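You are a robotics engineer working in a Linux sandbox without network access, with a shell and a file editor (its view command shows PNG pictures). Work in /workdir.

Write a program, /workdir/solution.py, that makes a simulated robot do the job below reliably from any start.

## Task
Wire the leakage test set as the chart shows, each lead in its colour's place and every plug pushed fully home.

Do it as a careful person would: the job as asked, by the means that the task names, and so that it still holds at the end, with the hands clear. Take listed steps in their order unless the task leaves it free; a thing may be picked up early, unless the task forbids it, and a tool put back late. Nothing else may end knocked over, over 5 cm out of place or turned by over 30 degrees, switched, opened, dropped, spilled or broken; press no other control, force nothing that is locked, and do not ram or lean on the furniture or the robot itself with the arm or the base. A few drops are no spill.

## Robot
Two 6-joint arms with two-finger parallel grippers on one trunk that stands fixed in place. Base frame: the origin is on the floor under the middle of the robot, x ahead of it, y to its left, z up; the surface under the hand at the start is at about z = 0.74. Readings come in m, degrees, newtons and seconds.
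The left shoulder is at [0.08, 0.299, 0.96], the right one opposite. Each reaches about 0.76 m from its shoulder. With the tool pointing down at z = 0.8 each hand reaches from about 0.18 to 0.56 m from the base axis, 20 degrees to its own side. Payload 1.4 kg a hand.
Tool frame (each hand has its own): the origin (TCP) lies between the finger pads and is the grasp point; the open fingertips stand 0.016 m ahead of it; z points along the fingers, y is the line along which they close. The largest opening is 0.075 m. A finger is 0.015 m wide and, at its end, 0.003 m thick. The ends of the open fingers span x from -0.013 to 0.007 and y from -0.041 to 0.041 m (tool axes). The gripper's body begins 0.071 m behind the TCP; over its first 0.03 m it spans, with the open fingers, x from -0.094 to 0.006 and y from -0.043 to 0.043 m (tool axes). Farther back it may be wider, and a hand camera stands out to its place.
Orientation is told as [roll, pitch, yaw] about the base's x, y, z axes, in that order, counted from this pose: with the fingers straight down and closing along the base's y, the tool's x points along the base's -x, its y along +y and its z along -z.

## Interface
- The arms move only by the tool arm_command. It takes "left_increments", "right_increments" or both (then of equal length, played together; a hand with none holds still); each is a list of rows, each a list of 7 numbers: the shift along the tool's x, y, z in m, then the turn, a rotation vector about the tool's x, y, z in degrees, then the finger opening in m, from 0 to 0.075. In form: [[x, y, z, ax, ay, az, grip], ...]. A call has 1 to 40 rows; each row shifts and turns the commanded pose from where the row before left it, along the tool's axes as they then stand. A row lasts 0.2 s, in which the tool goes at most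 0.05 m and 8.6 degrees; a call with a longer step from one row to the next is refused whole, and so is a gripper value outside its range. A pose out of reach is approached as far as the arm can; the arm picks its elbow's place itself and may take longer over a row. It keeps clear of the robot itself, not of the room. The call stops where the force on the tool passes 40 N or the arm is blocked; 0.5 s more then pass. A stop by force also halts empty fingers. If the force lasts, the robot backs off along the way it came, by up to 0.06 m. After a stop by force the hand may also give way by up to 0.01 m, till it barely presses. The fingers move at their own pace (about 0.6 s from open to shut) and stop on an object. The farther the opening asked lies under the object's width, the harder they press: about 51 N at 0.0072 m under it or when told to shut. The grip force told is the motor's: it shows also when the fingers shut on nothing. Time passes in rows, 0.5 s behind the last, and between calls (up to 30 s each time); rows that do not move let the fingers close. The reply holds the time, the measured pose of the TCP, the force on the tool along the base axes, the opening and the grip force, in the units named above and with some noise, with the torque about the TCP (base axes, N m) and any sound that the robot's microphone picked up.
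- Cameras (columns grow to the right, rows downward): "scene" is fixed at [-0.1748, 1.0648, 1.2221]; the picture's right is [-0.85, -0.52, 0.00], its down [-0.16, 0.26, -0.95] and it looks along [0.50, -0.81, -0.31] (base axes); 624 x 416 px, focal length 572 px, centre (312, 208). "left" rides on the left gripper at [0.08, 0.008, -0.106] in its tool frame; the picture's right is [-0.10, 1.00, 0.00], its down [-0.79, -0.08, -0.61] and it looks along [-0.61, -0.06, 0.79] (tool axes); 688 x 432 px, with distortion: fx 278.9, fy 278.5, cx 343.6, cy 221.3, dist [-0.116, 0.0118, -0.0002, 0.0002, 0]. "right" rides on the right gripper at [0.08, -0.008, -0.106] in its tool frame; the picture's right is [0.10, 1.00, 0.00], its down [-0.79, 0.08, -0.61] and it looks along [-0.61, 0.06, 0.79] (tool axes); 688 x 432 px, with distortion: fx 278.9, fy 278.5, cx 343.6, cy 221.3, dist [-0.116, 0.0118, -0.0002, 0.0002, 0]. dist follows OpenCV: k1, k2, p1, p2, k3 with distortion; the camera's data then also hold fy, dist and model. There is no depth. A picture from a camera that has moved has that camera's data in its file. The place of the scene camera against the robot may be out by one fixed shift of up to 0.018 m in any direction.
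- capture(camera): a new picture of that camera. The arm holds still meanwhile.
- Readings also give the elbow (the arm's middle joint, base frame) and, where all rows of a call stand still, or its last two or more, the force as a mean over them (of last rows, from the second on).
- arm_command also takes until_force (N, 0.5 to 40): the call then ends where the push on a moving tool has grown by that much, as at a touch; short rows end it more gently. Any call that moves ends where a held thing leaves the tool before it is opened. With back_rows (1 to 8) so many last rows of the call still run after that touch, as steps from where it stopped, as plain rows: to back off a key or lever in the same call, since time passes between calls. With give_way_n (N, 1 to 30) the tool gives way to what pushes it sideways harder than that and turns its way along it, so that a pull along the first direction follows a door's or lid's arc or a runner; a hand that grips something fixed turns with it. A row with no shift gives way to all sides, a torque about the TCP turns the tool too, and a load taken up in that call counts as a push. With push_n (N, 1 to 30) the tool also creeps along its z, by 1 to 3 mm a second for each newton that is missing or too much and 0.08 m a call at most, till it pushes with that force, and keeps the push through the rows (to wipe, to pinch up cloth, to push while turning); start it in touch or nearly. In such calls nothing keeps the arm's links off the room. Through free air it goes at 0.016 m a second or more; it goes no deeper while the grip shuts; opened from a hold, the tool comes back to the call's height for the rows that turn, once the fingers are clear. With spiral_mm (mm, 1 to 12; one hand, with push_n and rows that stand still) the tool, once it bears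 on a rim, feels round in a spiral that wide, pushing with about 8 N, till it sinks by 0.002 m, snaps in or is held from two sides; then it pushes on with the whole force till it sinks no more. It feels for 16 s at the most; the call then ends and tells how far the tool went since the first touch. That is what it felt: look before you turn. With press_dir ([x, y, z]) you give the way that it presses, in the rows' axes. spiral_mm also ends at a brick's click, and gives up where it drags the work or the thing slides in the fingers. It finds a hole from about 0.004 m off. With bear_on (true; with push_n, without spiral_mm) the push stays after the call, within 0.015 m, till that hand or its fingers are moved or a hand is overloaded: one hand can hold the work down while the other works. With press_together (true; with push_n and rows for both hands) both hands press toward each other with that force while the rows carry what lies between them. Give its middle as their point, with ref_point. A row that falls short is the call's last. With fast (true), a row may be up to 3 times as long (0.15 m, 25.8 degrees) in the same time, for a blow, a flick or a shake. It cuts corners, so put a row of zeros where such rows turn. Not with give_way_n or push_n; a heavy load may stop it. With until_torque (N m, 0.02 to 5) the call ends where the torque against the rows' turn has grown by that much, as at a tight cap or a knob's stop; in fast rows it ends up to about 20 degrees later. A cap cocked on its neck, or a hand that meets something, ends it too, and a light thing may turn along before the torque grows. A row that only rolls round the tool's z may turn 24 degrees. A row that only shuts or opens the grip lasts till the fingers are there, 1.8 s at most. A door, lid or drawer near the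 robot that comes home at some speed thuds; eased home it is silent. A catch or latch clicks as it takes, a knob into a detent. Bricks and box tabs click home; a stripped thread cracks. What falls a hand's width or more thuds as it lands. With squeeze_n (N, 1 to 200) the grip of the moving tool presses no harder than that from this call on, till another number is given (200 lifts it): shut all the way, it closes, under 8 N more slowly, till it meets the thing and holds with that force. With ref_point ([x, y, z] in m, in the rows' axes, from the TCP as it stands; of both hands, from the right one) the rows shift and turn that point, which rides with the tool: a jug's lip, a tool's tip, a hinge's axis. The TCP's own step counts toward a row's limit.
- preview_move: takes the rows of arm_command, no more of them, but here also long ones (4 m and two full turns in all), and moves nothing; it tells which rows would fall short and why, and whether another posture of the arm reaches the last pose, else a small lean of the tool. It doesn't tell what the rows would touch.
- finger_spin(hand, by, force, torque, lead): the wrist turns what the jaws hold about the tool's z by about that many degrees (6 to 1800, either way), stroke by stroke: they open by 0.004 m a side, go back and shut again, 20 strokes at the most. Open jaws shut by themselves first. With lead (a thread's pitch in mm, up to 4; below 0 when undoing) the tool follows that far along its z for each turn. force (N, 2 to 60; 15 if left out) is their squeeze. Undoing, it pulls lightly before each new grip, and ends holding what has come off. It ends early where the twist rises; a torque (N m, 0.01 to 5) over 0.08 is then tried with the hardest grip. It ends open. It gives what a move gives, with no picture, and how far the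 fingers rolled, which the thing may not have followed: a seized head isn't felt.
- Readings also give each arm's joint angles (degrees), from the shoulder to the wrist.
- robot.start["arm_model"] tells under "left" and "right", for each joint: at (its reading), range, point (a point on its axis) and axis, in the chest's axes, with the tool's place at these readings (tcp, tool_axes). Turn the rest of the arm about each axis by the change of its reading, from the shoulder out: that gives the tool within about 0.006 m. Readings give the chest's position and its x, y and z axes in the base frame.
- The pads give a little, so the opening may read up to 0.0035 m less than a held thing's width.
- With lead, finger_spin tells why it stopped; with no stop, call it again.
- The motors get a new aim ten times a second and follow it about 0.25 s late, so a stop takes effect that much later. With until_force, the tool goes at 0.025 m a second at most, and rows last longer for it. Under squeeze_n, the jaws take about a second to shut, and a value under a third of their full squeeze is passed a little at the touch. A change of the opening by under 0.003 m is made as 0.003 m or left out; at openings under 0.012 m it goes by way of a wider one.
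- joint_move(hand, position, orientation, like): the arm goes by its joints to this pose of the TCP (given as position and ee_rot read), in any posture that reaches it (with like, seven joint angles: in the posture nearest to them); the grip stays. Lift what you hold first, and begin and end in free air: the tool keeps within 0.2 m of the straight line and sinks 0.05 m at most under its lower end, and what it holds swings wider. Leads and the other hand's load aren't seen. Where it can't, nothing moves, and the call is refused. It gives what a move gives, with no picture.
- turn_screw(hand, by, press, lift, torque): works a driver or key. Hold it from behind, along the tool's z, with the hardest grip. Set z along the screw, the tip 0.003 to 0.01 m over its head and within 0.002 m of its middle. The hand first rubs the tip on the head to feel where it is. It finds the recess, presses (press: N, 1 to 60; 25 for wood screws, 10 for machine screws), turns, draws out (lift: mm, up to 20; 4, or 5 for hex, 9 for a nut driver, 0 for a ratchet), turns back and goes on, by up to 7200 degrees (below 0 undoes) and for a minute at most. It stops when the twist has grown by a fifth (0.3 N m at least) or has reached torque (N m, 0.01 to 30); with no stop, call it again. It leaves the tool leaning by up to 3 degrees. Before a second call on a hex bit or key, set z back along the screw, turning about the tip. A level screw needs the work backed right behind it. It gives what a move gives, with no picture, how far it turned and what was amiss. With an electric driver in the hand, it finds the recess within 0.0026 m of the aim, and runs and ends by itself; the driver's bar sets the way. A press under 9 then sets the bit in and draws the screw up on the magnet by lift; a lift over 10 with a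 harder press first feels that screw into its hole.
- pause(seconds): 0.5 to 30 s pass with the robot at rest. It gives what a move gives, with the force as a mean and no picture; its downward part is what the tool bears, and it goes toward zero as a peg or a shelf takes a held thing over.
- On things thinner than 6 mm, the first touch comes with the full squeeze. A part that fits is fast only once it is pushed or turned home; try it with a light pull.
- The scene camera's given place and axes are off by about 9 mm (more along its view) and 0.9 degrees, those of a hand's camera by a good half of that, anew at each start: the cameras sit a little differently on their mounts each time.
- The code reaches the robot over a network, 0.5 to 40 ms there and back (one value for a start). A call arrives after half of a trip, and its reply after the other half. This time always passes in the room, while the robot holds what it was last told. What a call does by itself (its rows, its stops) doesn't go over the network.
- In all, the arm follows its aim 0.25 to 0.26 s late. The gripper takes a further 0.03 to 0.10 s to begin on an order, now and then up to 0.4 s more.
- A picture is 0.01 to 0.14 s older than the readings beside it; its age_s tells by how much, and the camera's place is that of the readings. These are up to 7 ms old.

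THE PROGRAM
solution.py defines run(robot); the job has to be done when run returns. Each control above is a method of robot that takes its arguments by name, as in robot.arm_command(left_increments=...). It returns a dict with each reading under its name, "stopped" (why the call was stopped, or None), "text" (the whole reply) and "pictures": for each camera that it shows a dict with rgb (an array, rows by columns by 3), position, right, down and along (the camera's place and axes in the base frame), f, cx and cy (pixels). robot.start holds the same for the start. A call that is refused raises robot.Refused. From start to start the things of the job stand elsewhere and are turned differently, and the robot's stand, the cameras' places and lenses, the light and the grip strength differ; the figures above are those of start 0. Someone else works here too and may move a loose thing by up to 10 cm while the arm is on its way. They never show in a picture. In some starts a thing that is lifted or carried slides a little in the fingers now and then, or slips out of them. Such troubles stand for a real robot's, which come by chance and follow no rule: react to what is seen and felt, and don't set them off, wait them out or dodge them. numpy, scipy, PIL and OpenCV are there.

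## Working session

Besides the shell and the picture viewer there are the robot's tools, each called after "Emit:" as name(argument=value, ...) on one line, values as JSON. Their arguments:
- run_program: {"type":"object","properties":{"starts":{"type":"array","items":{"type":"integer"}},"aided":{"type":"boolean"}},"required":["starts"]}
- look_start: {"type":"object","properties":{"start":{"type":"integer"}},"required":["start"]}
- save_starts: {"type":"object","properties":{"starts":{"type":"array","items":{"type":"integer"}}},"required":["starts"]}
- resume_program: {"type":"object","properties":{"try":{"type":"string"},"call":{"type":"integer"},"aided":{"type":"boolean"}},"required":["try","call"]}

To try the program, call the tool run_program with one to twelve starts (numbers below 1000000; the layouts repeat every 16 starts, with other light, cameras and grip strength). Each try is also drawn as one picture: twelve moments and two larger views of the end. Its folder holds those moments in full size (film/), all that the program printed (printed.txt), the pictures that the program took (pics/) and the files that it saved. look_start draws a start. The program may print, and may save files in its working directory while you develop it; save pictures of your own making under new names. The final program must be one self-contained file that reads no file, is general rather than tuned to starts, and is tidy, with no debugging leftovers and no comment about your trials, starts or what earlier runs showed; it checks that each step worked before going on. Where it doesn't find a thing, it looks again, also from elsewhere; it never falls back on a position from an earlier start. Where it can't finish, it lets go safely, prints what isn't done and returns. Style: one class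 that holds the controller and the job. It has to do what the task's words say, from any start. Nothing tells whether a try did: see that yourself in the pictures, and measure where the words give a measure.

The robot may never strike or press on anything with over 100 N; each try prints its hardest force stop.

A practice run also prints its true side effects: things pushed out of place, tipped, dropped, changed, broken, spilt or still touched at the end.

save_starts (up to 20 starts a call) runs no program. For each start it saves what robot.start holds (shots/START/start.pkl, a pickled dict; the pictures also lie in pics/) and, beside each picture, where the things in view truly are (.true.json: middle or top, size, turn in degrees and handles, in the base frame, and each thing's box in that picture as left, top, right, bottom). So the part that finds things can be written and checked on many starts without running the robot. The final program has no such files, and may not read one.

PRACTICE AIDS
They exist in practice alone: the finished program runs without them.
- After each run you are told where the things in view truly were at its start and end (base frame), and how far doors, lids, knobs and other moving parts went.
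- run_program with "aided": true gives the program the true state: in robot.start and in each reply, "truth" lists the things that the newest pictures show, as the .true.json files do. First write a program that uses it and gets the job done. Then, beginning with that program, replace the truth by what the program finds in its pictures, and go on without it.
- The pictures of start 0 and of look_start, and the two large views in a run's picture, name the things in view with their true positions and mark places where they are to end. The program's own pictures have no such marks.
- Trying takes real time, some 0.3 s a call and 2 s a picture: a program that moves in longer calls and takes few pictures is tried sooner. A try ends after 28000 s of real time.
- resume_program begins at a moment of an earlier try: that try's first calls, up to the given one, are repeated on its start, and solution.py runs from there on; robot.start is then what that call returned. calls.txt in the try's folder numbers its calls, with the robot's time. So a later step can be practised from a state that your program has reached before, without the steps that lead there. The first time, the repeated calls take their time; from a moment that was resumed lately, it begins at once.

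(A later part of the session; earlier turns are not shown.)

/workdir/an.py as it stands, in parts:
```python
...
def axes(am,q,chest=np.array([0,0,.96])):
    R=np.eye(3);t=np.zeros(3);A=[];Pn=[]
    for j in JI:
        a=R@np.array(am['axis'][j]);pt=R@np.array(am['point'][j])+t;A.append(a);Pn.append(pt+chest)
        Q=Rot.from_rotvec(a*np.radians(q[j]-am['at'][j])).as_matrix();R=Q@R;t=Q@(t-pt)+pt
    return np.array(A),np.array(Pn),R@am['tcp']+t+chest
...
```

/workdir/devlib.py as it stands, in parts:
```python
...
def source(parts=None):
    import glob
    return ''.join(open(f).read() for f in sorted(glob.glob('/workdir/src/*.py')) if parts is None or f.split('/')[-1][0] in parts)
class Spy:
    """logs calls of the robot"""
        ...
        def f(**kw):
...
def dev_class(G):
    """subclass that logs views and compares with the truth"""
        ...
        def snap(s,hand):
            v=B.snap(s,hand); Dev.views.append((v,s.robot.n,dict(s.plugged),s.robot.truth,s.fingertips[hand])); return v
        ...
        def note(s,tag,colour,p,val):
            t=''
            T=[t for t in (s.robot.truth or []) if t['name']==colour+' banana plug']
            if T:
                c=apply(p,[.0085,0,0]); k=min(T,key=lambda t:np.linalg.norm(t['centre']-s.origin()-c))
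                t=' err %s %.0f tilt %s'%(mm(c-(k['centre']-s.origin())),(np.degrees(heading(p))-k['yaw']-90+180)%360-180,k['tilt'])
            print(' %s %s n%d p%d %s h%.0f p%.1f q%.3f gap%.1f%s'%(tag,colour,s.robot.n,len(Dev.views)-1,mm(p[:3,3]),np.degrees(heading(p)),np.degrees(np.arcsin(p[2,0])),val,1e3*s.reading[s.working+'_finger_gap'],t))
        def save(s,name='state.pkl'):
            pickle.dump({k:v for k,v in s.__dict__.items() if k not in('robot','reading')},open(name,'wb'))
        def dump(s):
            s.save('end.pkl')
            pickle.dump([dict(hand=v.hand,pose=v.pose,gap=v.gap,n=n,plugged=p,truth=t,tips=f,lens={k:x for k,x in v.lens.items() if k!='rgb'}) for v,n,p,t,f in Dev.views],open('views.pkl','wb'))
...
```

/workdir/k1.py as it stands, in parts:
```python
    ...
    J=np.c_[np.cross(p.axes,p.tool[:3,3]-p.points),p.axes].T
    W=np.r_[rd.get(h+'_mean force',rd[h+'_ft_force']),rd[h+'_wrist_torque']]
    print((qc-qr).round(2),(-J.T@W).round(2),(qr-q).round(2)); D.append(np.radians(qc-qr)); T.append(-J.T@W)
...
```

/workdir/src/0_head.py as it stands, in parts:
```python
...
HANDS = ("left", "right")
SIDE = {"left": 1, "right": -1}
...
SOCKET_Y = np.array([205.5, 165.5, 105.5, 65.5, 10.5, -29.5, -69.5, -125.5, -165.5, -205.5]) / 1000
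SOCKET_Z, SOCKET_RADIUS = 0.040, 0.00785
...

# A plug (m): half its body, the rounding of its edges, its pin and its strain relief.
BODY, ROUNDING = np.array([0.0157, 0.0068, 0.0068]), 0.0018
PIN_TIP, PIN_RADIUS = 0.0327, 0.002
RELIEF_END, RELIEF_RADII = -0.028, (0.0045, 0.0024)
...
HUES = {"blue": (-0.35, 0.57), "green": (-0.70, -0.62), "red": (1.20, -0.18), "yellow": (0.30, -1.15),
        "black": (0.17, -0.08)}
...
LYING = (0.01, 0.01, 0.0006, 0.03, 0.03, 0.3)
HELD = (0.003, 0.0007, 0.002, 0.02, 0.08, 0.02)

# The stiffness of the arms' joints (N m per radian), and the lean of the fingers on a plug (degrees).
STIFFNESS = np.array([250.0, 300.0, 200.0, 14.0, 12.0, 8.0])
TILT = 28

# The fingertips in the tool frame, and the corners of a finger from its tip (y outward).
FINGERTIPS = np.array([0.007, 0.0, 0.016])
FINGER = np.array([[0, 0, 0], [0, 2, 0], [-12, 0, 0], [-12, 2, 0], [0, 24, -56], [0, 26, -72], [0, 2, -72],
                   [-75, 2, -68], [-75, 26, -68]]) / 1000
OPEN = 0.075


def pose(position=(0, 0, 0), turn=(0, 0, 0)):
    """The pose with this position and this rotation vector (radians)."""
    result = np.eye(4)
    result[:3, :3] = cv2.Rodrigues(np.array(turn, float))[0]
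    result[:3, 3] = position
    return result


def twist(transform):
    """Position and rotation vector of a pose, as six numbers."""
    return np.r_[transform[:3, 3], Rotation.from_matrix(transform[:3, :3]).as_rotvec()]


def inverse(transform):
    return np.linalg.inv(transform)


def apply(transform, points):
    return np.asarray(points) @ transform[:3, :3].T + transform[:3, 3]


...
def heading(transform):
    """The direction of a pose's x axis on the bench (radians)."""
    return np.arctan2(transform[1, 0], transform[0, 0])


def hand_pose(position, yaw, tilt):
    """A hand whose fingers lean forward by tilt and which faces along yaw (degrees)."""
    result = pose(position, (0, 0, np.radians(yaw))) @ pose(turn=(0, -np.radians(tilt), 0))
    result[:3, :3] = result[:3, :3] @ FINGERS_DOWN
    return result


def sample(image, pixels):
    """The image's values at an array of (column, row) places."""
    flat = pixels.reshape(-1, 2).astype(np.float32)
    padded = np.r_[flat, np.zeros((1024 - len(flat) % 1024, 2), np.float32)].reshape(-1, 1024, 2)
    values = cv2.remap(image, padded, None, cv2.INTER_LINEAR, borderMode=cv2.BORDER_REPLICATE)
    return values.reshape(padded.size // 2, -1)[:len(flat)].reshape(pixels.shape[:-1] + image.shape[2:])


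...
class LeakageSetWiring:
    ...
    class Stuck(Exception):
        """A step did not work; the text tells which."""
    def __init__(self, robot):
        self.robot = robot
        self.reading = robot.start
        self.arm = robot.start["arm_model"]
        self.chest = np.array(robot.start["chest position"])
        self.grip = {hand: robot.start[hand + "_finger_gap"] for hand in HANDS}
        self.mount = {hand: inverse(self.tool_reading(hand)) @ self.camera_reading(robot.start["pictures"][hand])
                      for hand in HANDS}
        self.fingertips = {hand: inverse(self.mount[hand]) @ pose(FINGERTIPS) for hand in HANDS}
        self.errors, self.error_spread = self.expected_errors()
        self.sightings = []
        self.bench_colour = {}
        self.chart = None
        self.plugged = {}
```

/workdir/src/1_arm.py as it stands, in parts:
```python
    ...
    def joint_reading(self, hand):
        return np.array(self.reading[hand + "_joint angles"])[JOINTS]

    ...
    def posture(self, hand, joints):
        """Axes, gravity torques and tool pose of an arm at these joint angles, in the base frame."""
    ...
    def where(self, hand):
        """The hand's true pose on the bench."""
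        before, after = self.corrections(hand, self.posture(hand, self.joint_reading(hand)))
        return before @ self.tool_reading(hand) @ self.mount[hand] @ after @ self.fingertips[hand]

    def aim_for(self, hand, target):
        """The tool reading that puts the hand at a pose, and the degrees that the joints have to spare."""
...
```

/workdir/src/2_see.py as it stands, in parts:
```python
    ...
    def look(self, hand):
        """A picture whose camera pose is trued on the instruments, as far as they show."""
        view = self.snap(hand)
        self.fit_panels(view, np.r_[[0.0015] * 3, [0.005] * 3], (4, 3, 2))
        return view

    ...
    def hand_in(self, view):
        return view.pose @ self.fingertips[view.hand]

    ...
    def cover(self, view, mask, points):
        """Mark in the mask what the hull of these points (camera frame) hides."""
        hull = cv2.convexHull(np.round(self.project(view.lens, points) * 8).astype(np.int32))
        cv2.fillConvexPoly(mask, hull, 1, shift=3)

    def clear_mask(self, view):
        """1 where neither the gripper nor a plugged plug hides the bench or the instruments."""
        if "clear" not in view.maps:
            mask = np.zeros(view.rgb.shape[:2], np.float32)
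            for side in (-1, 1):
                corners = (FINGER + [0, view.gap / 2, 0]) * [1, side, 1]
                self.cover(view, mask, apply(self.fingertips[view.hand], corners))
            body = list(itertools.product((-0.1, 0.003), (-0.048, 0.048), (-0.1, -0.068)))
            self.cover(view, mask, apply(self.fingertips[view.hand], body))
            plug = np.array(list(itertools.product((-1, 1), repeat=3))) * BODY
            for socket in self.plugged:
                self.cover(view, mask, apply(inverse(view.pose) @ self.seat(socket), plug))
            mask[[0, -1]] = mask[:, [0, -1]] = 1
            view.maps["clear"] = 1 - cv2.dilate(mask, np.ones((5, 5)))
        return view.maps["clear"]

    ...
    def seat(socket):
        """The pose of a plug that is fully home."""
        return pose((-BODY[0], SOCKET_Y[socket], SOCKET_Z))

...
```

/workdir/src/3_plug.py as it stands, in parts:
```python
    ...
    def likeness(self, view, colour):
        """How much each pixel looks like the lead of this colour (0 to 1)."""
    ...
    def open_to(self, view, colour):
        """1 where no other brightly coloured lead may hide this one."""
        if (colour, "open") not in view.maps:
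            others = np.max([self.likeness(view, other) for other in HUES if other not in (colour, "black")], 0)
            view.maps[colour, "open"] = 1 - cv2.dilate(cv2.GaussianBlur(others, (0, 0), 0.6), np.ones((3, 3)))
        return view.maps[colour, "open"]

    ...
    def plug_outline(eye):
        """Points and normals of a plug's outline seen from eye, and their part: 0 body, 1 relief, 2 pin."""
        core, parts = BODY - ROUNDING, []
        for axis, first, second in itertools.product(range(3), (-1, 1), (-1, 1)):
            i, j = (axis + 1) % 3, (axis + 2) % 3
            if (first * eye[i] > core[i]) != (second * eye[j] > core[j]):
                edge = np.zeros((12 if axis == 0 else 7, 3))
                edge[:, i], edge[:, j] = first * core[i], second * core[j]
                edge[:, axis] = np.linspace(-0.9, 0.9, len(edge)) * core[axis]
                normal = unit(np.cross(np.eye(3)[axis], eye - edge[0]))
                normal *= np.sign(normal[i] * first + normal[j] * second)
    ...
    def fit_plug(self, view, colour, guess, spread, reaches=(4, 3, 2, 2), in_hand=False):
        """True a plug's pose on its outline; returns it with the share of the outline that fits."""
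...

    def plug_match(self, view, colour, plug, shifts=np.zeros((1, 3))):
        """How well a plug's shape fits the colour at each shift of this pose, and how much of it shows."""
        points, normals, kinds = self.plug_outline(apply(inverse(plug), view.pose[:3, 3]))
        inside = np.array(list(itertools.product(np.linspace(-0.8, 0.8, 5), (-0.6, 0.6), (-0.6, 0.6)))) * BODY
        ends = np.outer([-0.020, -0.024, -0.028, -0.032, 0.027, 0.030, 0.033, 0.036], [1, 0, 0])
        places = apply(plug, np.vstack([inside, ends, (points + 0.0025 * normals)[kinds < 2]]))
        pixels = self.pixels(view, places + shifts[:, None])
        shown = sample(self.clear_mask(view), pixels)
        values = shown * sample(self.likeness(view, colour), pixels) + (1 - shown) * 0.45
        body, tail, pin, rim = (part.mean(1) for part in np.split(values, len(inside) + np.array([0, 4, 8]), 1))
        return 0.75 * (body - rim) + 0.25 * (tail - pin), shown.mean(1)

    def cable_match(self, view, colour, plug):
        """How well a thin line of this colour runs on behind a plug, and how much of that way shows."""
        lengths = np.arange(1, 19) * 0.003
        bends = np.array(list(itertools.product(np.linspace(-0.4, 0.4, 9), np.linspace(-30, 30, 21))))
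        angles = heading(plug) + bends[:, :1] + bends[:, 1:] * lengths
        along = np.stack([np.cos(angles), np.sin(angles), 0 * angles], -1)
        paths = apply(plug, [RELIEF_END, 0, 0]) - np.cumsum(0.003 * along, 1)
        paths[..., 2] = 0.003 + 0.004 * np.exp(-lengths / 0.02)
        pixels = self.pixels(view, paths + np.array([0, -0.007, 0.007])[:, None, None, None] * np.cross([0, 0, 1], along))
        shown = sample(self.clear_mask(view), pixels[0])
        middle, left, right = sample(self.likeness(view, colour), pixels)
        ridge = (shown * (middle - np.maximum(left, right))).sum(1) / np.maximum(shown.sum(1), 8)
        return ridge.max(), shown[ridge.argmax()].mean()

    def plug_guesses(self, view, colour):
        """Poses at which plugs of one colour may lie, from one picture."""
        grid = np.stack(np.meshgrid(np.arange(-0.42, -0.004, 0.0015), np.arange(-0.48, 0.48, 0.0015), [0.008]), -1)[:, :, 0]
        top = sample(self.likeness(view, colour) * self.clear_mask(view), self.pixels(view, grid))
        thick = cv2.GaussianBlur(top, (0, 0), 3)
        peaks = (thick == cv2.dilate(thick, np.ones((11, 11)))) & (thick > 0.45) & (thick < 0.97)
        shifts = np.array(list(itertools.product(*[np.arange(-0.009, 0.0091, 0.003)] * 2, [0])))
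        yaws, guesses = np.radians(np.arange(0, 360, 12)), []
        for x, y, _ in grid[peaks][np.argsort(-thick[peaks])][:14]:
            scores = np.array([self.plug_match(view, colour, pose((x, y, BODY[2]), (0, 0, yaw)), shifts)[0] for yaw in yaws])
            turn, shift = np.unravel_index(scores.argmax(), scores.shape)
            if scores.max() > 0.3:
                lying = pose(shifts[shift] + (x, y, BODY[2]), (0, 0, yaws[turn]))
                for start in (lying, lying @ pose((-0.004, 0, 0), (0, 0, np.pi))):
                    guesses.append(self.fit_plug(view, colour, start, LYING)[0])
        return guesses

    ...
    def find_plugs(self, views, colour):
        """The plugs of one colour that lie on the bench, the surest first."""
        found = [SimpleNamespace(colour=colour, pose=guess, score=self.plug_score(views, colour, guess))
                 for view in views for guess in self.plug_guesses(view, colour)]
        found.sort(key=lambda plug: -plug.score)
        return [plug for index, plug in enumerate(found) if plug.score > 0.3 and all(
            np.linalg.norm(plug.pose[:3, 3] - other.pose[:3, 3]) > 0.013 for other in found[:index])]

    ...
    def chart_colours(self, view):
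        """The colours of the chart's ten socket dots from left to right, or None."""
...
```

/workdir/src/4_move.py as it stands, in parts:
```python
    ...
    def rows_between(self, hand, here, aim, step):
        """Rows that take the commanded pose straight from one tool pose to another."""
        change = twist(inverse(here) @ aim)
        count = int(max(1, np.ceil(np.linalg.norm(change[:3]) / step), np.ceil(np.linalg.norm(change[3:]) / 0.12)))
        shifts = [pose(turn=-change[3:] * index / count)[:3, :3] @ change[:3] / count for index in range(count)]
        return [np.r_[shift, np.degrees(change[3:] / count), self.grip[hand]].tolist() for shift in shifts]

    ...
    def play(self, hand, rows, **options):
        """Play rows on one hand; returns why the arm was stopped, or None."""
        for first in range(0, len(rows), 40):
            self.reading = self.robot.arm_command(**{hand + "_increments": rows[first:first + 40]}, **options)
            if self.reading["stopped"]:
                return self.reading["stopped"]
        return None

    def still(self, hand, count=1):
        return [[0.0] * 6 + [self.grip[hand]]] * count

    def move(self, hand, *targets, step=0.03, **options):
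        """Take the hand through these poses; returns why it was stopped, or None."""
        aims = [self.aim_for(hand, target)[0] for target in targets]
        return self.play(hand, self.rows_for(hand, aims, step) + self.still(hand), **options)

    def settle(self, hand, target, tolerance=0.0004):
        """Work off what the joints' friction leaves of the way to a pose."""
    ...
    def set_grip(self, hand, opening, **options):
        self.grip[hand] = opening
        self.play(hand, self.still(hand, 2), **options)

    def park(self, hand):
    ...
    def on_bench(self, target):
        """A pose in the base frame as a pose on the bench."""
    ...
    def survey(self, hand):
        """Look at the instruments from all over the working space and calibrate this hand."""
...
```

```bash
cd /workdir; python3 - <<'E'
s=open('src/0_head.py').read()
s=s.replace('''# A plug (m): half its body, the rounding of its edges, its pin and its strain relief.
BODY, ROUNDING = np.array([0.0157, 0.0068, 0.0068]), 0.0018
PIN_TIP, PIN_RADIUS = 0.0327, 0.002''','''# A plug (m): half its body, the rounding of its edges, its dim rim in pictures, its pin and its strain relief.
BODY, ROUNDING, RIM = np.array([0.016, 0.007, 0.007]), 0.002, 0.0003
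PIN_TIP, PIN_RADIUS = 0.033, 0.002
PIN_LENGTH = PIN_TIP - BODY[0]''')
s=s.replace("HELD = (0.003, 0.0007, 0.002, 0.02, 0.08, 0.02)","HELD = (0.0004, 0.0007, 0.003, 0.02, 0.1, 0.02)")
s=s.replace("TILT = 28\n","TILT = 28\nFLEX = 0.00025  # m per N that the readings run ahead of a pushing hand\n")
s=s.replace('''OPEN = 0.075
''','''GRIPPER = np.array(list(itertools.product((-0.1, 0.003), (-0.048, 0.048), (-0.1, -0.068))))
OPEN = 0.075
''')
s=s.replace('''def sample(image''','''def lying(x, y, yaw=0.0):
    """The pose of a plug that lies flat on the bench (yaw in radians)."""
    return pose((x, y, BODY[2]), (0, 0, yaw))


def lattice(*axes):
    """All points whose coordinates are taken from these lists."""
    return np.array(list(itertools.product(*axes)), float)


def sample(image''')
s=s.replace("        self.plugged = {}\n","        self.plugged = {}\n        self.loose = {colour: [] for colour in HUES}\n        self.working = HANDS[0]\n")
open('src/0_head.py','w').write(s)
s=open('src/2_see.py').read()
s=s.replace('''            body = list(itertools.product((-0.1, 0.003), (-0.048, 0.048), (-0.1, -0.068)))
            self.cover(view, mask, apply(self.fingertips[view.hand], body))
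            plug = np.array(list(itertools.product((-1, 1), repeat=3))) * BODY
''','''            self.cover(view, mask, apply(self.fingertips[view.hand], GRIPPER))
            plug = lattice((-1, 1), (-1, 1), (-1, 1)) * BODY
''')
open('src/2_see.py','w').write(s)
s=open('src/3_plug.py').read()
s=s.replace("core, parts = BODY - ROUNDING, []","core, parts = BODY - ROUNDING - RIM, []")
i=s.index("    def plug_match("); j=s.index("    def cable_match(")
s=s[:i]+'''    def plug_match(self, view, colour, plug, shifts=np.zeros((1, 3))):
        """How well a plug's shape fits the colour at each shift of this pose, and how much of it shows."""
        points, normals, kinds = self.plug_outline(apply(inverse(plug), view.pose[:3, 3]))
        inside, outside = (points - 0.0022 * normals)[kinds == 0], (points + 0.0025 * normals)[kinds < 2]
        ends = np.outer([-0.020, -0.024, -0.028, -0.032, 0.037, 0.040, 0.043, 0.046], [1, 0, 0])
        pixels = self.pixels(view, apply(plug, np.vstack([inside, ends, outside])) + shifts[:, None])
        shown = sample(self.clear_mask(view), pixels) * sample(self.open_to(view, colour), pixels)
        values = shown * sample(self.likeness(view, colour), pixels)
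        body, tail, ahead, rim = ((values[:, part].sum(1) + 0.5) / (shown[:, part].sum(1) + 1)
                                  for part in np.split(np.arange(shown.shape[1]), len(inside) + np.array([0, 4, 8])))
        return 0.75 * (body - rim) + 0.25 * (tail - ahead), shown.mean(1)

'''+s[j:]
s=s.replace("shown = sample(self.clear_mask(view), pixels[0])","shown = sample(self.clear_mask(view) * self.open_to(view, colour), pixels[0])")
s=s.replace('''pose((x, y, BODY[2]), (0, 0, yaw)), shifts)[0]''','''lying(x, y, yaw), shifts)[0]''').replace('''                lying = pose(shifts[shift] + (x, y, BODY[2]), (0, 0, yaws[turn]))
                for start in (lying, lying @''','''                guess = pose(shifts[shift]) @ lying(x, y, yaws[turn])
                for start in (guess, guess @''')
open('src/3_plug.py','w').write(s)
E
cat > src/5_job.py <<'E'

    # ---------------------------------------------------------------- finding the way

    def use(self, hand):
        """Make room for this hand."""
        if self.working != hand:
            self.park(self.working)
        self.working = hand

    def travel(self, hand, target, height=0.1, step=0.03, **options):
        """Go to a pose by way of a height at which the fingers pass over plugs and cables."""
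        start = self.where(hand)
        way = [pose((0, 0, max(0, height - end[2, 3]))) @ end for end in (start, target)]
        if np.linalg.norm(twist(inverse(start) @ target)[3:]) > 2.2:
            way.insert(1, hand_pose((way[0][:3, 3] + way[1][:3, 3]) / 2, 0, TILT))
        return self.move(hand, *way, target, step=step, **options)

    def shift(self, hand, *steps, **options):
        """Move the hand by these steps along the bench's axes, each counted from where it is now."""
        return self.move(hand, *[pose(step) @ self.where(hand) for step in steps], step=0.012, **options)

    def as_seen(self, view, target):
        """The pose to ask for so that the hand truly gets to the target, going by its last picture."""
        return self.where(view.hand) @ inverse(self.hand_in(view)) @ target

    def spare(self, hand, target):
        """The degrees that the joints have to spare at a pose and a little beyond and above it."""
        return min(self.aim_for(hand, pose(shift) @ target)[1] for shift in ((0.012, 0, 0), (0, 0, 0.06)))

    def clearance(self, target, gap):
        """How far a hand at this pose stays from the instruments and the plugs in them."""
        camera = lattice((0.05, 0.1), (-0.032, 0.032), (-0.15, -0.1))
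        parts = [GRIPPER, camera] + [(FINGER + [0, gap / 2, 0]) * [1, side, 1] for side in (-1, 1)]
        points = apply(target, np.vstack([np.linspace(first, second, 12) for part in parts
                                          for first, second in itertools.combinations(part, 2)]))
        boxes = [((0, -0.236, -1), (0.2, 0.236, 0.075)), ((0.03, -0.236, -1), (0.2, -0.1, 0.11))]
        boxes += [((-0.038, SOCKET_Y[socket] - 0.007, -1), (0, SOCKET_Y[socket] + 0.007, 0.047)) for socket in self.plugged]
        return min(np.maximum(low - points, points - high).max(1).min() for low, high in boxes)

    def middle(self):
        """The y on the bench that lies straight ahead of the robot."""
        return self.on_bench(pose((0.4, 0, 0)))[1, 3]

    def overview(self, y, stations=((-0.19, -0.035), (-0.12, 0.035))):
        """Pictures from above of the bench around this y."""
        hand = self.working
        if SIDE[hand] * (y - self.middle()) < -0.06:
            hand = HANDS[1 - HANDS.index(hand)]
        self.use(hand)
        self.set_grip(hand, OPEN)
        views = []
        for x, aside in stations:
            self.travel(hand, hand_pose((x, y + aside, 0.15), 0, 3), step=0.04)
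            views.append(self.look(hand))
        return views

    def clutter(self, views, points, but=None):
        """How much the leads, but for one, cover these places (0 to 1)."""
        total = weight = 0
        for view in views:
            pixels = self.pixels(view, points)
            shown = sample(self.clear_mask(view), pixels)
            leads = np.max([self.likeness(view, colour) for colour in HUES if colour != but], 0)
            total, weight = total + shown * sample(leads, pixels), weight + shown
        return (total + 0.01) / (weight + 0.1)

    # ---------------------------------------------------------------- taking a plug and putting it down

    @staticmethod
    def hold_on(plug, turn=0, tilt=TILT, height=0.0025):
        """The hand's pose on a lying plug, turned against it by some degrees, and the plug's pose in
        that hand once the fingers have squared it up."""
        yaw = heading(plug) + np.radians(turn)
        pads = lying(*apply(plug, [-0.007, 0, 0])[:2], yaw)
        grasp = hand_pose(apply(pads, [-0.006, 0, height - BODY[2]]), np.degrees(yaw), tilt)
        return grasp, inverse(grasp) @ pads @ pose(turn=(0, 0, np.pi * (abs(turn) > 90))) @ pose((0.007, 0, 0))

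    def holds_plug(self, hand):
        return abs(self.reading[hand + "_finger_gap"] - 2 * BODY[1] + 0.0008) < 0.002

    def see_held(self, view, colour, held):
        """The plug's pose in the hand: as it was, unless the picture shows that it has slid."""
        before = self.hand_in(view) @ held
        plug, share = self.fit_plug(view, colour, before, HELD, (8, 5, 3, 2), in_hand=True)
        slide = twist(inverse(before) @ plug)
        print("   slide", (slide[:3] * 1e3).round(1), np.degrees(slide[3:]).round(1), round(share, 2))
        if share < 0.5 or (abs(slide[2]) < 0.001 and abs(slide[4]) < 0.035):
            return held
        return held @ pose(slide[:3] * [0, 0, 1], slide[3:] * [0, 1, 0])

    def snagged(self, view, colour, held):
        """Whether another cable runs between the fingers, over the held plug."""
        top = lattice(np.linspace(-0.012, 0.012, 9), np.linspace(-0.005, 0.005, 11), [BODY[2]])
        pixels = self.pixels(view, apply(self.hand_in(view) @ held, top))
        hidden = 1 - sample(self.open_to(view, colour), pixels)
        if colour != "black":
            hidden = np.maximum(hidden, 1 - sample(self.likeness(view, colour), pixels))
        print("   hidden", hidden.mean().round(2))
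        return hidden.mean() > 0.15

    def way_in(self, views, colour, grasp, tried):
        """Where the shut fingers can come down beside or on a plug without landing on another cable,
        as a shift from the grasp in its own level axes."""
        level = lying(*grasp[:2, 3], heading(grasp @ pose(turn=(0, np.pi, 0))))
        column = lattice(np.linspace(-0.003, 0.013, 6), np.linspace(-0.007, 0.007, 8), (0.009, 0.018, 0.027))
        shifts = lattice((0, -0.016, 0.014), (0, -0.008, 0.008, -0.016, 0.016), [0])
        cost = self.clutter(views, apply(level, shifts[:, None] + column), colour).mean(1)
        cost += 2 * np.linalg.norm(shifts, axis=1) + [0.3 * tried.count(index) for index in range(len(shifts))]
        print("   way", cost.round(2))
        tried.append(cost.argmin())
        return level[:3, :3] @ shifts[cost.argmin()]

    def pick(self, hand, plug, turn, tilt):
        """Take a plug off the bench; returns its pose in the hand, or None.  The fingers come down
        shut and open only just above the plug, so that they part any cables that hang over it."""
        self.use(hand)
        self.grip[hand] = opening = 0.024 + 0.0003 * min(abs(turn), 180 - abs(turn))
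        self.travel(hand, pose((0, 0, 0.05)) @ self.hold_on(plug.pose, turn, tilt)[0])
        view = self.look(hand)
        seen, share = self.fit_plug(view, plug.colour, plug.pose, LYING, (8, 5, 3, 2))
        self.note("hover", plug.colour, seen, share)
        if share < 0.35:
            return None
        grasp, held = self.hold_on(seen, turn, tilt)
        aside = self.way_in([view], plug.colour, grasp, self.ways_tried)
        grasp = self.as_seen(view, grasp)
        self.set_grip(hand, 0.0)
        above = pose((0, 0, 0.014)) @ grasp
        self.move(hand, pose(aside + [0, 0, 0.03]) @ above, pose(aside + [0, 0, 0.003]) @ above, step=0.008)
        self.settle(hand, pose(aside) @ above, 0.001)
        if aside.any():
            self.move(hand, pose(-0.15 * aside) @ above, above, step=0.005)
            self.settle(hand, above, 0.001)
        self.set_grip(hand, opening)
        self.move(hand, pose((0, 0, 0.001)) @ grasp, step=0.005)
        self.settle(hand, grasp, 0.0008)
        self.set_grip(hand, 0.0)
        view = self.look(hand)
        level = self.hand_in(view) @ held
        held = inverse(self.hand_in(view)) @ lying(*level[:2, 3], heading(level))
        held = held @ pose((np.clip((inverse(level) @ seen)[0, 3], -0.004, 0.004), 0, 0))
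        self.note("shut", plug.colour, self.hand_in(view) @ held, self.hand_in(view)[2, 3])
        self.see_held(view, plug.colour, held)
        if self.holds_plug(hand):
            back = -0.015 * seen[:3, 0]
            stopped = self.shift(hand, back + [0, 0, 0.006], back + [0, 0, 0.04], until_force=SNAG)
            view = self.look(hand)
            self.note("lifted", plug.colour, self.hand_in(view) @ held, 0)
            if not stopped and self.holds_plug(hand) and not self.snagged(view, plug.colour, self.see_held(view, plug.colour, held)):
                return held
            self.move(hand, pose(back + [0, 0, 0.002]) @ grasp, step=0.01)
        self.let_go(hand)
        return None

    def let_go(self, hand):
        """Open the fingers a little and raise them."""
        self.set_grip(hand, 0.024)
        self.shift(hand, (-0.002, 0, 0.015), (-0.008, 0, 0.06))

    def free_spot(self, views, hand, held, plug, socket):
        """A pose on the bench, clear of the leads, from which a plug gets nearer to going into its socket."""
        patch = lattice(np.arange(-0.036, 0.037, 0.003), np.arange(-0.021, 0.022, 0.003), [0.003])
        spots = lattice(np.arange(-0.19, -0.07, 0.01), self.middle() + np.arange(-0.13, 0.131, 0.01), [0])
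        cost = self.clutter(views, spots[:, None] + patch).mean(1)
        cost += 0.2 * np.linalg.norm(spots[:, :2] - (-0.11, SOCKET_Y[socket]), axis=1)
        taker = max(HANDS, key=lambda other: self.spare(other, self.at_socket(socket)))
        for share in (0, 0.25, 0.5):
            for x, y, _ in spots[np.argsort(cost)[:60]]:
                spot = lying(x, y, share * heading(plug.pose))
                if self.spare(hand, spot @ inverse(held)) > 8 and (share or self.spare(taker, self.hold_on(spot)[0]) > 12):
                    return spot
        raise self.Stuck("there is no place to put the %s plug down" % plug.colour)

    def lay_down(self, hand, held, spot):
        """Put the held plug on the bench at this pose."""
        target = spot @ inverse(held)
        self.travel(hand, pose((0, 0, 0.008)) @ target, 0.07, 0.015, until_force=SNAG)
        self.settle(hand, pose((0, 0, 0.001)) @ target, 0.001)
        self.let_go(hand)

    # ---------------------------------------------------------------- plugging in

    def at_socket(self, socket):
        return self.seat(socket) @ inverse(self.hold_on(lying(0, 0))[1])

    def line_up(self, hand, socket, held, view, offset):
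        """Bring the pin's tip just before its socket; returns the gap that is left."""
        target = pose(offset - [PIN_LENGTH + 0.004, 0, 0]) @ self.seat(socket) @ inverse(held)
        for _ in range(5):
            aim = self.as_seen(view, target)
            self.move(hand, aim, step=0.008)
            self.settle(hand, aim, 0.0005)
            view = self.look(hand)
            miss = apply(self.hand_in(view) @ held, [PIN_TIP, 0, 0]) - [0, SOCKET_Y[socket], SOCKET_Z] - offset
            self.note("near", self.chart[socket], self.hand_in(view) @ held, 0)
            if np.linalg.norm(miss[1:]) < 0.0009:
                break
        return -miss[0]

    def press(self, hand, held, gap):
        """Push the held plug straight in, ever harder, and rock it where it sticks.  The soft joints are
        wound up so that their force acts along the pin.  Returns how deep the pin went and whether it snapped."""
        start, origin = self.posture(hand, self.joint_reading(hand)), self.where(hand)
        bench = pose(turn=(0, 0, self.errors[3]))[:3, :3]
        tip = start.tool[:3, 3] + bench @ (apply(origin @ held, [PIN_TIP, 0, 0]) - apply(origin, -FINGERTIPS))
        jacobian = np.c_[np.cross(start.axes, tip - start.points), start.axes].T
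        command, aside, depth, snapped = start.tool, np.array([0.0, 0.0, -1.5]), min(0.003, 0.006 - gap), False

        def lean(travel, force, pitch=0, yaw=0):
            nonlocal command
            joints = np.linalg.solve(jacobian, np.r_[bench[:, 0] * travel, bench @ np.radians([0, pitch, yaw])])
            joints += jacobian[:3].T @ bench @ (aside * min(1, force / 8) + [force, 0, 0]) / STIFFNESS
            aim = self.posture(hand, start.joints + np.degrees(joints)).tool
            stopped = self.play(hand, self.rows_between(hand, command, aim, 0.012) + self.still(hand, 3))
            command = self.posture(hand, self.joint_reading(hand)).tool if stopped else aim
            return stopped

        depth, log = max(0.002, -gap), []
        for force, pitch, yaw in PUSHES:
            stopped = lean(gap + depth + FLEX * force, force, pitch, yaw)
            reached = self.where(hand)[0, 3] - origin[0, 3] - gap - FLEX * force
            log.append("%d/%d/%d:%.1f(%.0f,%.0f,%.0f)" % (force, pitch, yaw, reached * 1e3, *self.reading[hand + "_ft_force"]))
            if stopped:
                break
            depth = reached if force else depth
            if snapped or (force >= 12 and depth < 0.005):
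                break
            snapped = "snap" in str(self.reading.get("heard"))
            if force >= 7:
                aside[1:] += 0.4 * (bench.T @ self.reading[hand + "_ft_force"])[1:]
        print("   press", *log, snapped)
        if depth > 0.007:
            lean(gap + depth, 1.5)
        else:
            lean(gap + depth - 0.002, 0)
        return depth, snapped

    def insert(self, hand, socket, held):
        """Take the held plug to its socket and push it in; returns the pose in the hand if it is still held."""
        colour, before = self.chart[socket], pose((-PIN_LENGTH - 0.018, 0, 0)) @ self.seat(socket)
        if self.travel(hand, before @ inverse(held), 0.07, 0.015, until_force=SNAG):
            return held
        for dy, dz in ((0, 0), (0, 0), (0, 2), (0, -2), (2, 0), (-2, 0)):
            view = self.look(hand)
            if not self.holds_plug(hand):
                break
            held = self.see_held(view, colour, held)
            self.note("stand", colour, self.hand_in(view) @ held, 0)
            gap = self.line_up(hand, socket, held, view, np.array([0, dy, dz]) / 1000)
            depth, snapped = self.press(hand, held, gap)
            if depth > 0.007:
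                self.plugged[socket] = colour
                self.let_go(hand)
                return None
            held = held @ pose((-np.clip(depth, -0.005, 0.005), 0, 0))
            self.move(hand, before @ inverse(held), step=0.008)
        return held

    def standing_out(self, views, socket):
        """How far the plug in this socket is from home, or None if the pictures show none there."""
        fits = []
        for view, start in itertools.product(views, (0, -0.004, -0.008)):
            guess = pose((start, 0, 0)) @ self.seat(socket)
            plug, share = self.fit_plug(view, self.chart[socket], guess, SEATED, (3, 2, 2), in_hand=True)
            fits.append((share, self.seat(socket)[0, 3] - plug[0, 3]))
        print("   out", socket, np.round(fits, 4).tolist())
        share, out = max(fits)
        return out if share > 0.45 else None

    # ---------------------------------------------------------------- the job

    def read_chart(self):
        for hand in (self.working, *HANDS):
            self.use(hand)
            readings = []
            for x, y, z, tilt in ((-0.04, 0.03, 0.26, 58), (0.0, 0.08, 0.27, 56), (-0.1, 0.0, 0.26, 60), (-0.06, 0.12, 0.3, 55)):
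                target = hand_pose((x, y, z), 0, tilt)
                if self.spare(hand, target) > 5:
                    self.travel(hand, target, step=0.04)
                    readings.append(self.chart_colours(self.snap(hand)))
                    if readings[-1] and readings.count(readings[-1]) == 2:
                        return readings[-1]
        raise self.Stuck("the chart cannot be read")

    def sockets_of(self, colour):
        return [socket for socket in range(10) if self.chart[socket] == colour]

    def open_sockets(self, colour):
        return [socket for socket in self.sockets_of(colour) if socket not in self.plugged]

    def locate(self, colour):
        """Find the loose plugs of a lead, first where they were last seen, then all along the bench."""
        wanted, best = len(self.open_sockets(colour)), []
        last = [np.mean([plug.pose[1, 3] for plug in self.loose[colour]])] if self.loose[colour] else []
        for y in last + [SOCKET_Y[self.sockets_of(colour)].mean(), 0.17, 0.0, -0.17]:
            views = self.overview(y)
            plugs = self.find_plugs(views, colour)
            for plug in plugs[:4]:
                self.note("found", colour, plug.pose, plug.score)
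            best = max(best, plugs[:wanted], key=lambda found: sum(plug.score for plug in found))
            if best and best[0].score > 0.62:
                break
        if not best:
            raise self.Stuck("no loose %s plug is to be seen" % colour)
        self.loose[colour] = [plug for plug in best if plug.score > 0.7 * best[0].score]
        return self.loose[colour]

    def pair_up(self, plugs, sockets):
        """Which plug goes into which socket next: so that the lead is neither crossed nor dragged
        and does not come to hang over its other plug."""
        plugs = sorted(plugs, key=lambda plug: -plug.pose[1, 3])
        costs = {}
        for taken, socket in itertools.product(range(len(plugs)), sockets):
            cost = abs(plugs[taken].pose[1, 3] - SOCKET_Y[socket]) * 0.01
            if len(plugs) == 2:
                apart = abs(plugs[1 - taken].pose[1, 3] - SOCKET_Y[socket])
                cost += (taken != sockets.index(socket)) + 30 * max(0, apart - 0.27) + 2 * (apart < 0.03)
                cost += 0.5 * ((SOCKET_Y[socket] > plugs[1 - taken].pose[1, 3]) != (taken == 0))
            costs[taken, socket] = cost
        taken, socket = min(costs, key=costs.get)
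        return plugs[taken], socket

    def choose_grasp(self, plug, socket):
        """The hand, turn and tilt with which to take a plug, and whether it can go straight to its socket."""
        options = []
        for hand, turn, tilt in itertools.product(HANDS, (0, 15, -15, 30, -30, 180), (TILT, 14, 0)):
            grasp = self.hold_on(plug.pose, turn, tilt)[0]
            spare = self.spare(hand, grasp)
            if spare > 4 and self.clearance(grasp, 0.026) > 0.001:
                spare_there = self.spare(hand, self.at_socket(socket))
                direct = turn != 180 and tilt == TILT and spare_there > 8
                worth = 100 * direct - min(abs(turn), 40) + 0.2 * tilt + 0.5 * min(spare, spare_there if direct else 30, 30)
                options.append((worth + 3 * (hand == self.working), hand, turn, tilt, direct))
        if not options:
            raise self.Stuck("a %s plug lies out of reach" % plug.colour)
        return max(options)[1:]

    def advance(self, colour):
        """Plug in one more plug of this lead, or bring it nearer to that."""
        plug, socket = self.pair_up(self.locate(colour), self.open_sockets(colour))
        hand, turn, tilt, direct = self.choose_grasp(plug, socket)
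        print(colour, socket, hand, turn, tilt, direct)
        if not direct:
            self.use(hand)
            spot = self.free_spot(self.overview(self.middle()), hand, self.hold_on(plug.pose, turn, tilt)[1], plug, socket)
        held = self.pick(hand, plug, turn, tilt)
        if held is None:
            return
        self.ways_tried = []
        if direct:
            held = self.insert(hand, socket, held)
            if held is None:
                self.loose[colour] = [other for other in self.loose[colour] if other is not plug]
                self.standing_out([self.look(hand)], socket)
                self.note("in", colour, self.seat(socket), 0)
                return
            spot = plug.pose
        self.lay_down(hand, held, spot)
        plug.pose = spot

    def prepare(self):
        self.ways_tried = []
        for hand in ("right", "left"):
            self.use(hand)
            self.survey(hand)
        self.chart = self.read_chart()
        found = {colour: [] for colour in HUES}
        for y in (0.13, -0.13):
            views = self.overview(y)
            for colour in HUES:
                found[colour] += self.find_plugs(views, colour)
        for colour in HUES:
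            self.loose[colour] = self.distinct(found[colour])[:2]
            for plug in self.distinct(found[colour])[:3]:
                self.note("first", colour, plug.pose, plug.score)
E
python3 - <<'E'
s=open('/workdir/src/3_plug.py').read()
s=s.replace('''        found.sort(key=lambda plug: -plug.score)
        return [plug for index, plug in enumerate(found) if''','''        return self.distinct(found)

    @staticmethod
    def distinct(found):
        """The likely ones of these finds, the surest first, each plug once."""
        found = sorted(found, key=lambda plug: -plug.score)
        return [plug for index, plug in enumerate(found) if''')
open('/workdir/src/3_plug.py','w').write(s)
s=open('/workdir/src/0_head.py').read()
s=s.replace("\n\n# The stiffness","\nSEATED = (0.005, 0.0005, 0.0003, 0.05, 0.015, 0.03)\n\n# The stiffness")
s=s.replace("\n# The fingertips in",'''
# The pushes on a plug, in turn: force (N), pitch and yaw (degrees).  A lead that pulls by SNAG (N) is caught.
PUSHES = [(force, 0, 0) for force in (0, 4, 7, 10, 12, 14, 16, 18)] + [
    (force, size * pitch, size * yaw) for force, size in ((18, 2), (19, 4), (21, 2))
    for pitch, yaw in ((-1, 0), (1, 0), (0, 1), (0, -1))] + [(21, 0, 0)]
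SNAG = 16

# The fingertips in''')
open('/workdir/src/0_head.py','w').write(s)
E
cat > solution.py <<'E'
import sys,traceback; sys.path.insert(0,'/workdir')
from devlib import *
exec(source())
def run(robot):
    r=Spy(robot); w=dev_class(globals())(r)
    try:
        w.prepare(); print(w.chart,r.n); w.save()
        for c in ('red','green','yellow','blue','black'):
            for k in range(6):
                if w.open_sockets(c): w.advance(c); w.save('state%d.pkl'%r.n)
        for y in(.12,-.12):
            V=w.overview(y,((-.1,-.04),(-.1,.04)))
        w.park(w.working)
    except Exception: traceback.print_exc(file=sys.stdout)
    w.dump(); print(' '*3000,w.plugged)
E
cat > lg.sh <<'E'
grep -v "^ *$" runs/$1*/printed.txt | grep -v "extra.*snap" | sed -e 's/np.float64//g' -e 's/  */ /g' -e 's/\[ /[/g' | cut -c1-${2:-200}
E
chmod +x lg.sh
```

```text
(no output)
```

Emit:
run_program(starts=[1], aided=true)

```text
start 1: the program ran to its end; ended at 1707 s after 1530 calls; force stops 12, the hardest at 51 N; side effects: none; picture: runs/012_start1/film.png
truly, at the start (base frame, m): blue test lead middle [0.349, 0.356, 0.743]; blue banana plug middle [0.469, 0.356, 0.747], turned -102.0 degrees; blue banana plug middle [0.46, 0.311, 0.747], turned -102.0 degrees; black test lead middle [0.353, 0.21, 0.743]; black banana plug middle [0.466, 0.249, 0.747], turned -82.0 degrees; black banana plug middle [0.473, 0.204, 0.747], turned -82.0 degrees; green test lead middle [0.375, 0.12, 0.743]; green banana plug middle [0.491, 0.15, 0.747], turned -86.0 degrees; green banana plug middle [0.494, 0.104, 0.747], turned -86.0 degrees; red test lead middle [0.297, 0.001, 0.745]; red banana plug middle [0.398, 0.066, 0.747], turned -66.0 degrees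; red banana plug middle [0.416, 0.022, 0.747], turned -72.0 degrees; yellow test lead middle [0.332, 0.001, 0.743]; yellow banana plug middle [0.444, -0.042, 0.747], turned -122.0 degrees; yellow banana plug middle [0.42, -0.081, 0.747], turned -121.0 degrees; dial panel middle [0.38, -0.388, 0.768], turned -90.0 degrees
truly, at the end (base frame, m): blue test lead middle [0.343, 0.36, 0.743]; blue banana plug middle [0.462, 0.4, 0.747], turned -85.0 degrees; blue banana plug middle [0.46, 0.311, 0.747], turned -102.0 degrees; black test lead middle [0.424, 0.234, 0.759]; black banana plug middle [0.532, 0.333, 0.78], turned -90.0 degrees; black banana plug middle [0.532, 0.138, 0.78], turned -90.0 degrees; green test lead middle [0.345, 0.16, 0.747]; green banana plug middle [0.472, 0.192, 0.747], turned -75.0 degrees; green banana plug middle [0.444, 0.173, 0.747], turned -73.0 degrees; red test lead middle [0.329, 0.138, 0.744]; red banana plug middle [0.413, 0.098, 0.747], turned -89.0 degrees; red banana plug middle [0.407, 0.04, 0.747], turned -140.0 degrees; yellow test lead middle [0.429, 0.078, 0.763]; yellow banana plug middle [0.532, 0.193, 0.78], turned -90.0 degrees; yellow banana plug middle [0.532, -0.038, 0.78], turned -90.0 degrees; dial panel middle [0.38, -0.388, 0.768], turned -90.0 degrees
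                                                                                                                                                                                                                                                                                                                                                                                                                                                                                                                                                                                                                                                                                                                                                                                                                                                                                                                                                                                                                                                                                                                                                                                                                                                                                                                                                                                                                                                                                                                                                                                                                                                                                                                                                                                                                                                                                                                                                                                                                                                                                                                                                                                                                                                                                                                                                                                                                                                                                                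                                                 {8: 'yellow', 3: 'yellow', 4: 'black', 0: 'black'}
```

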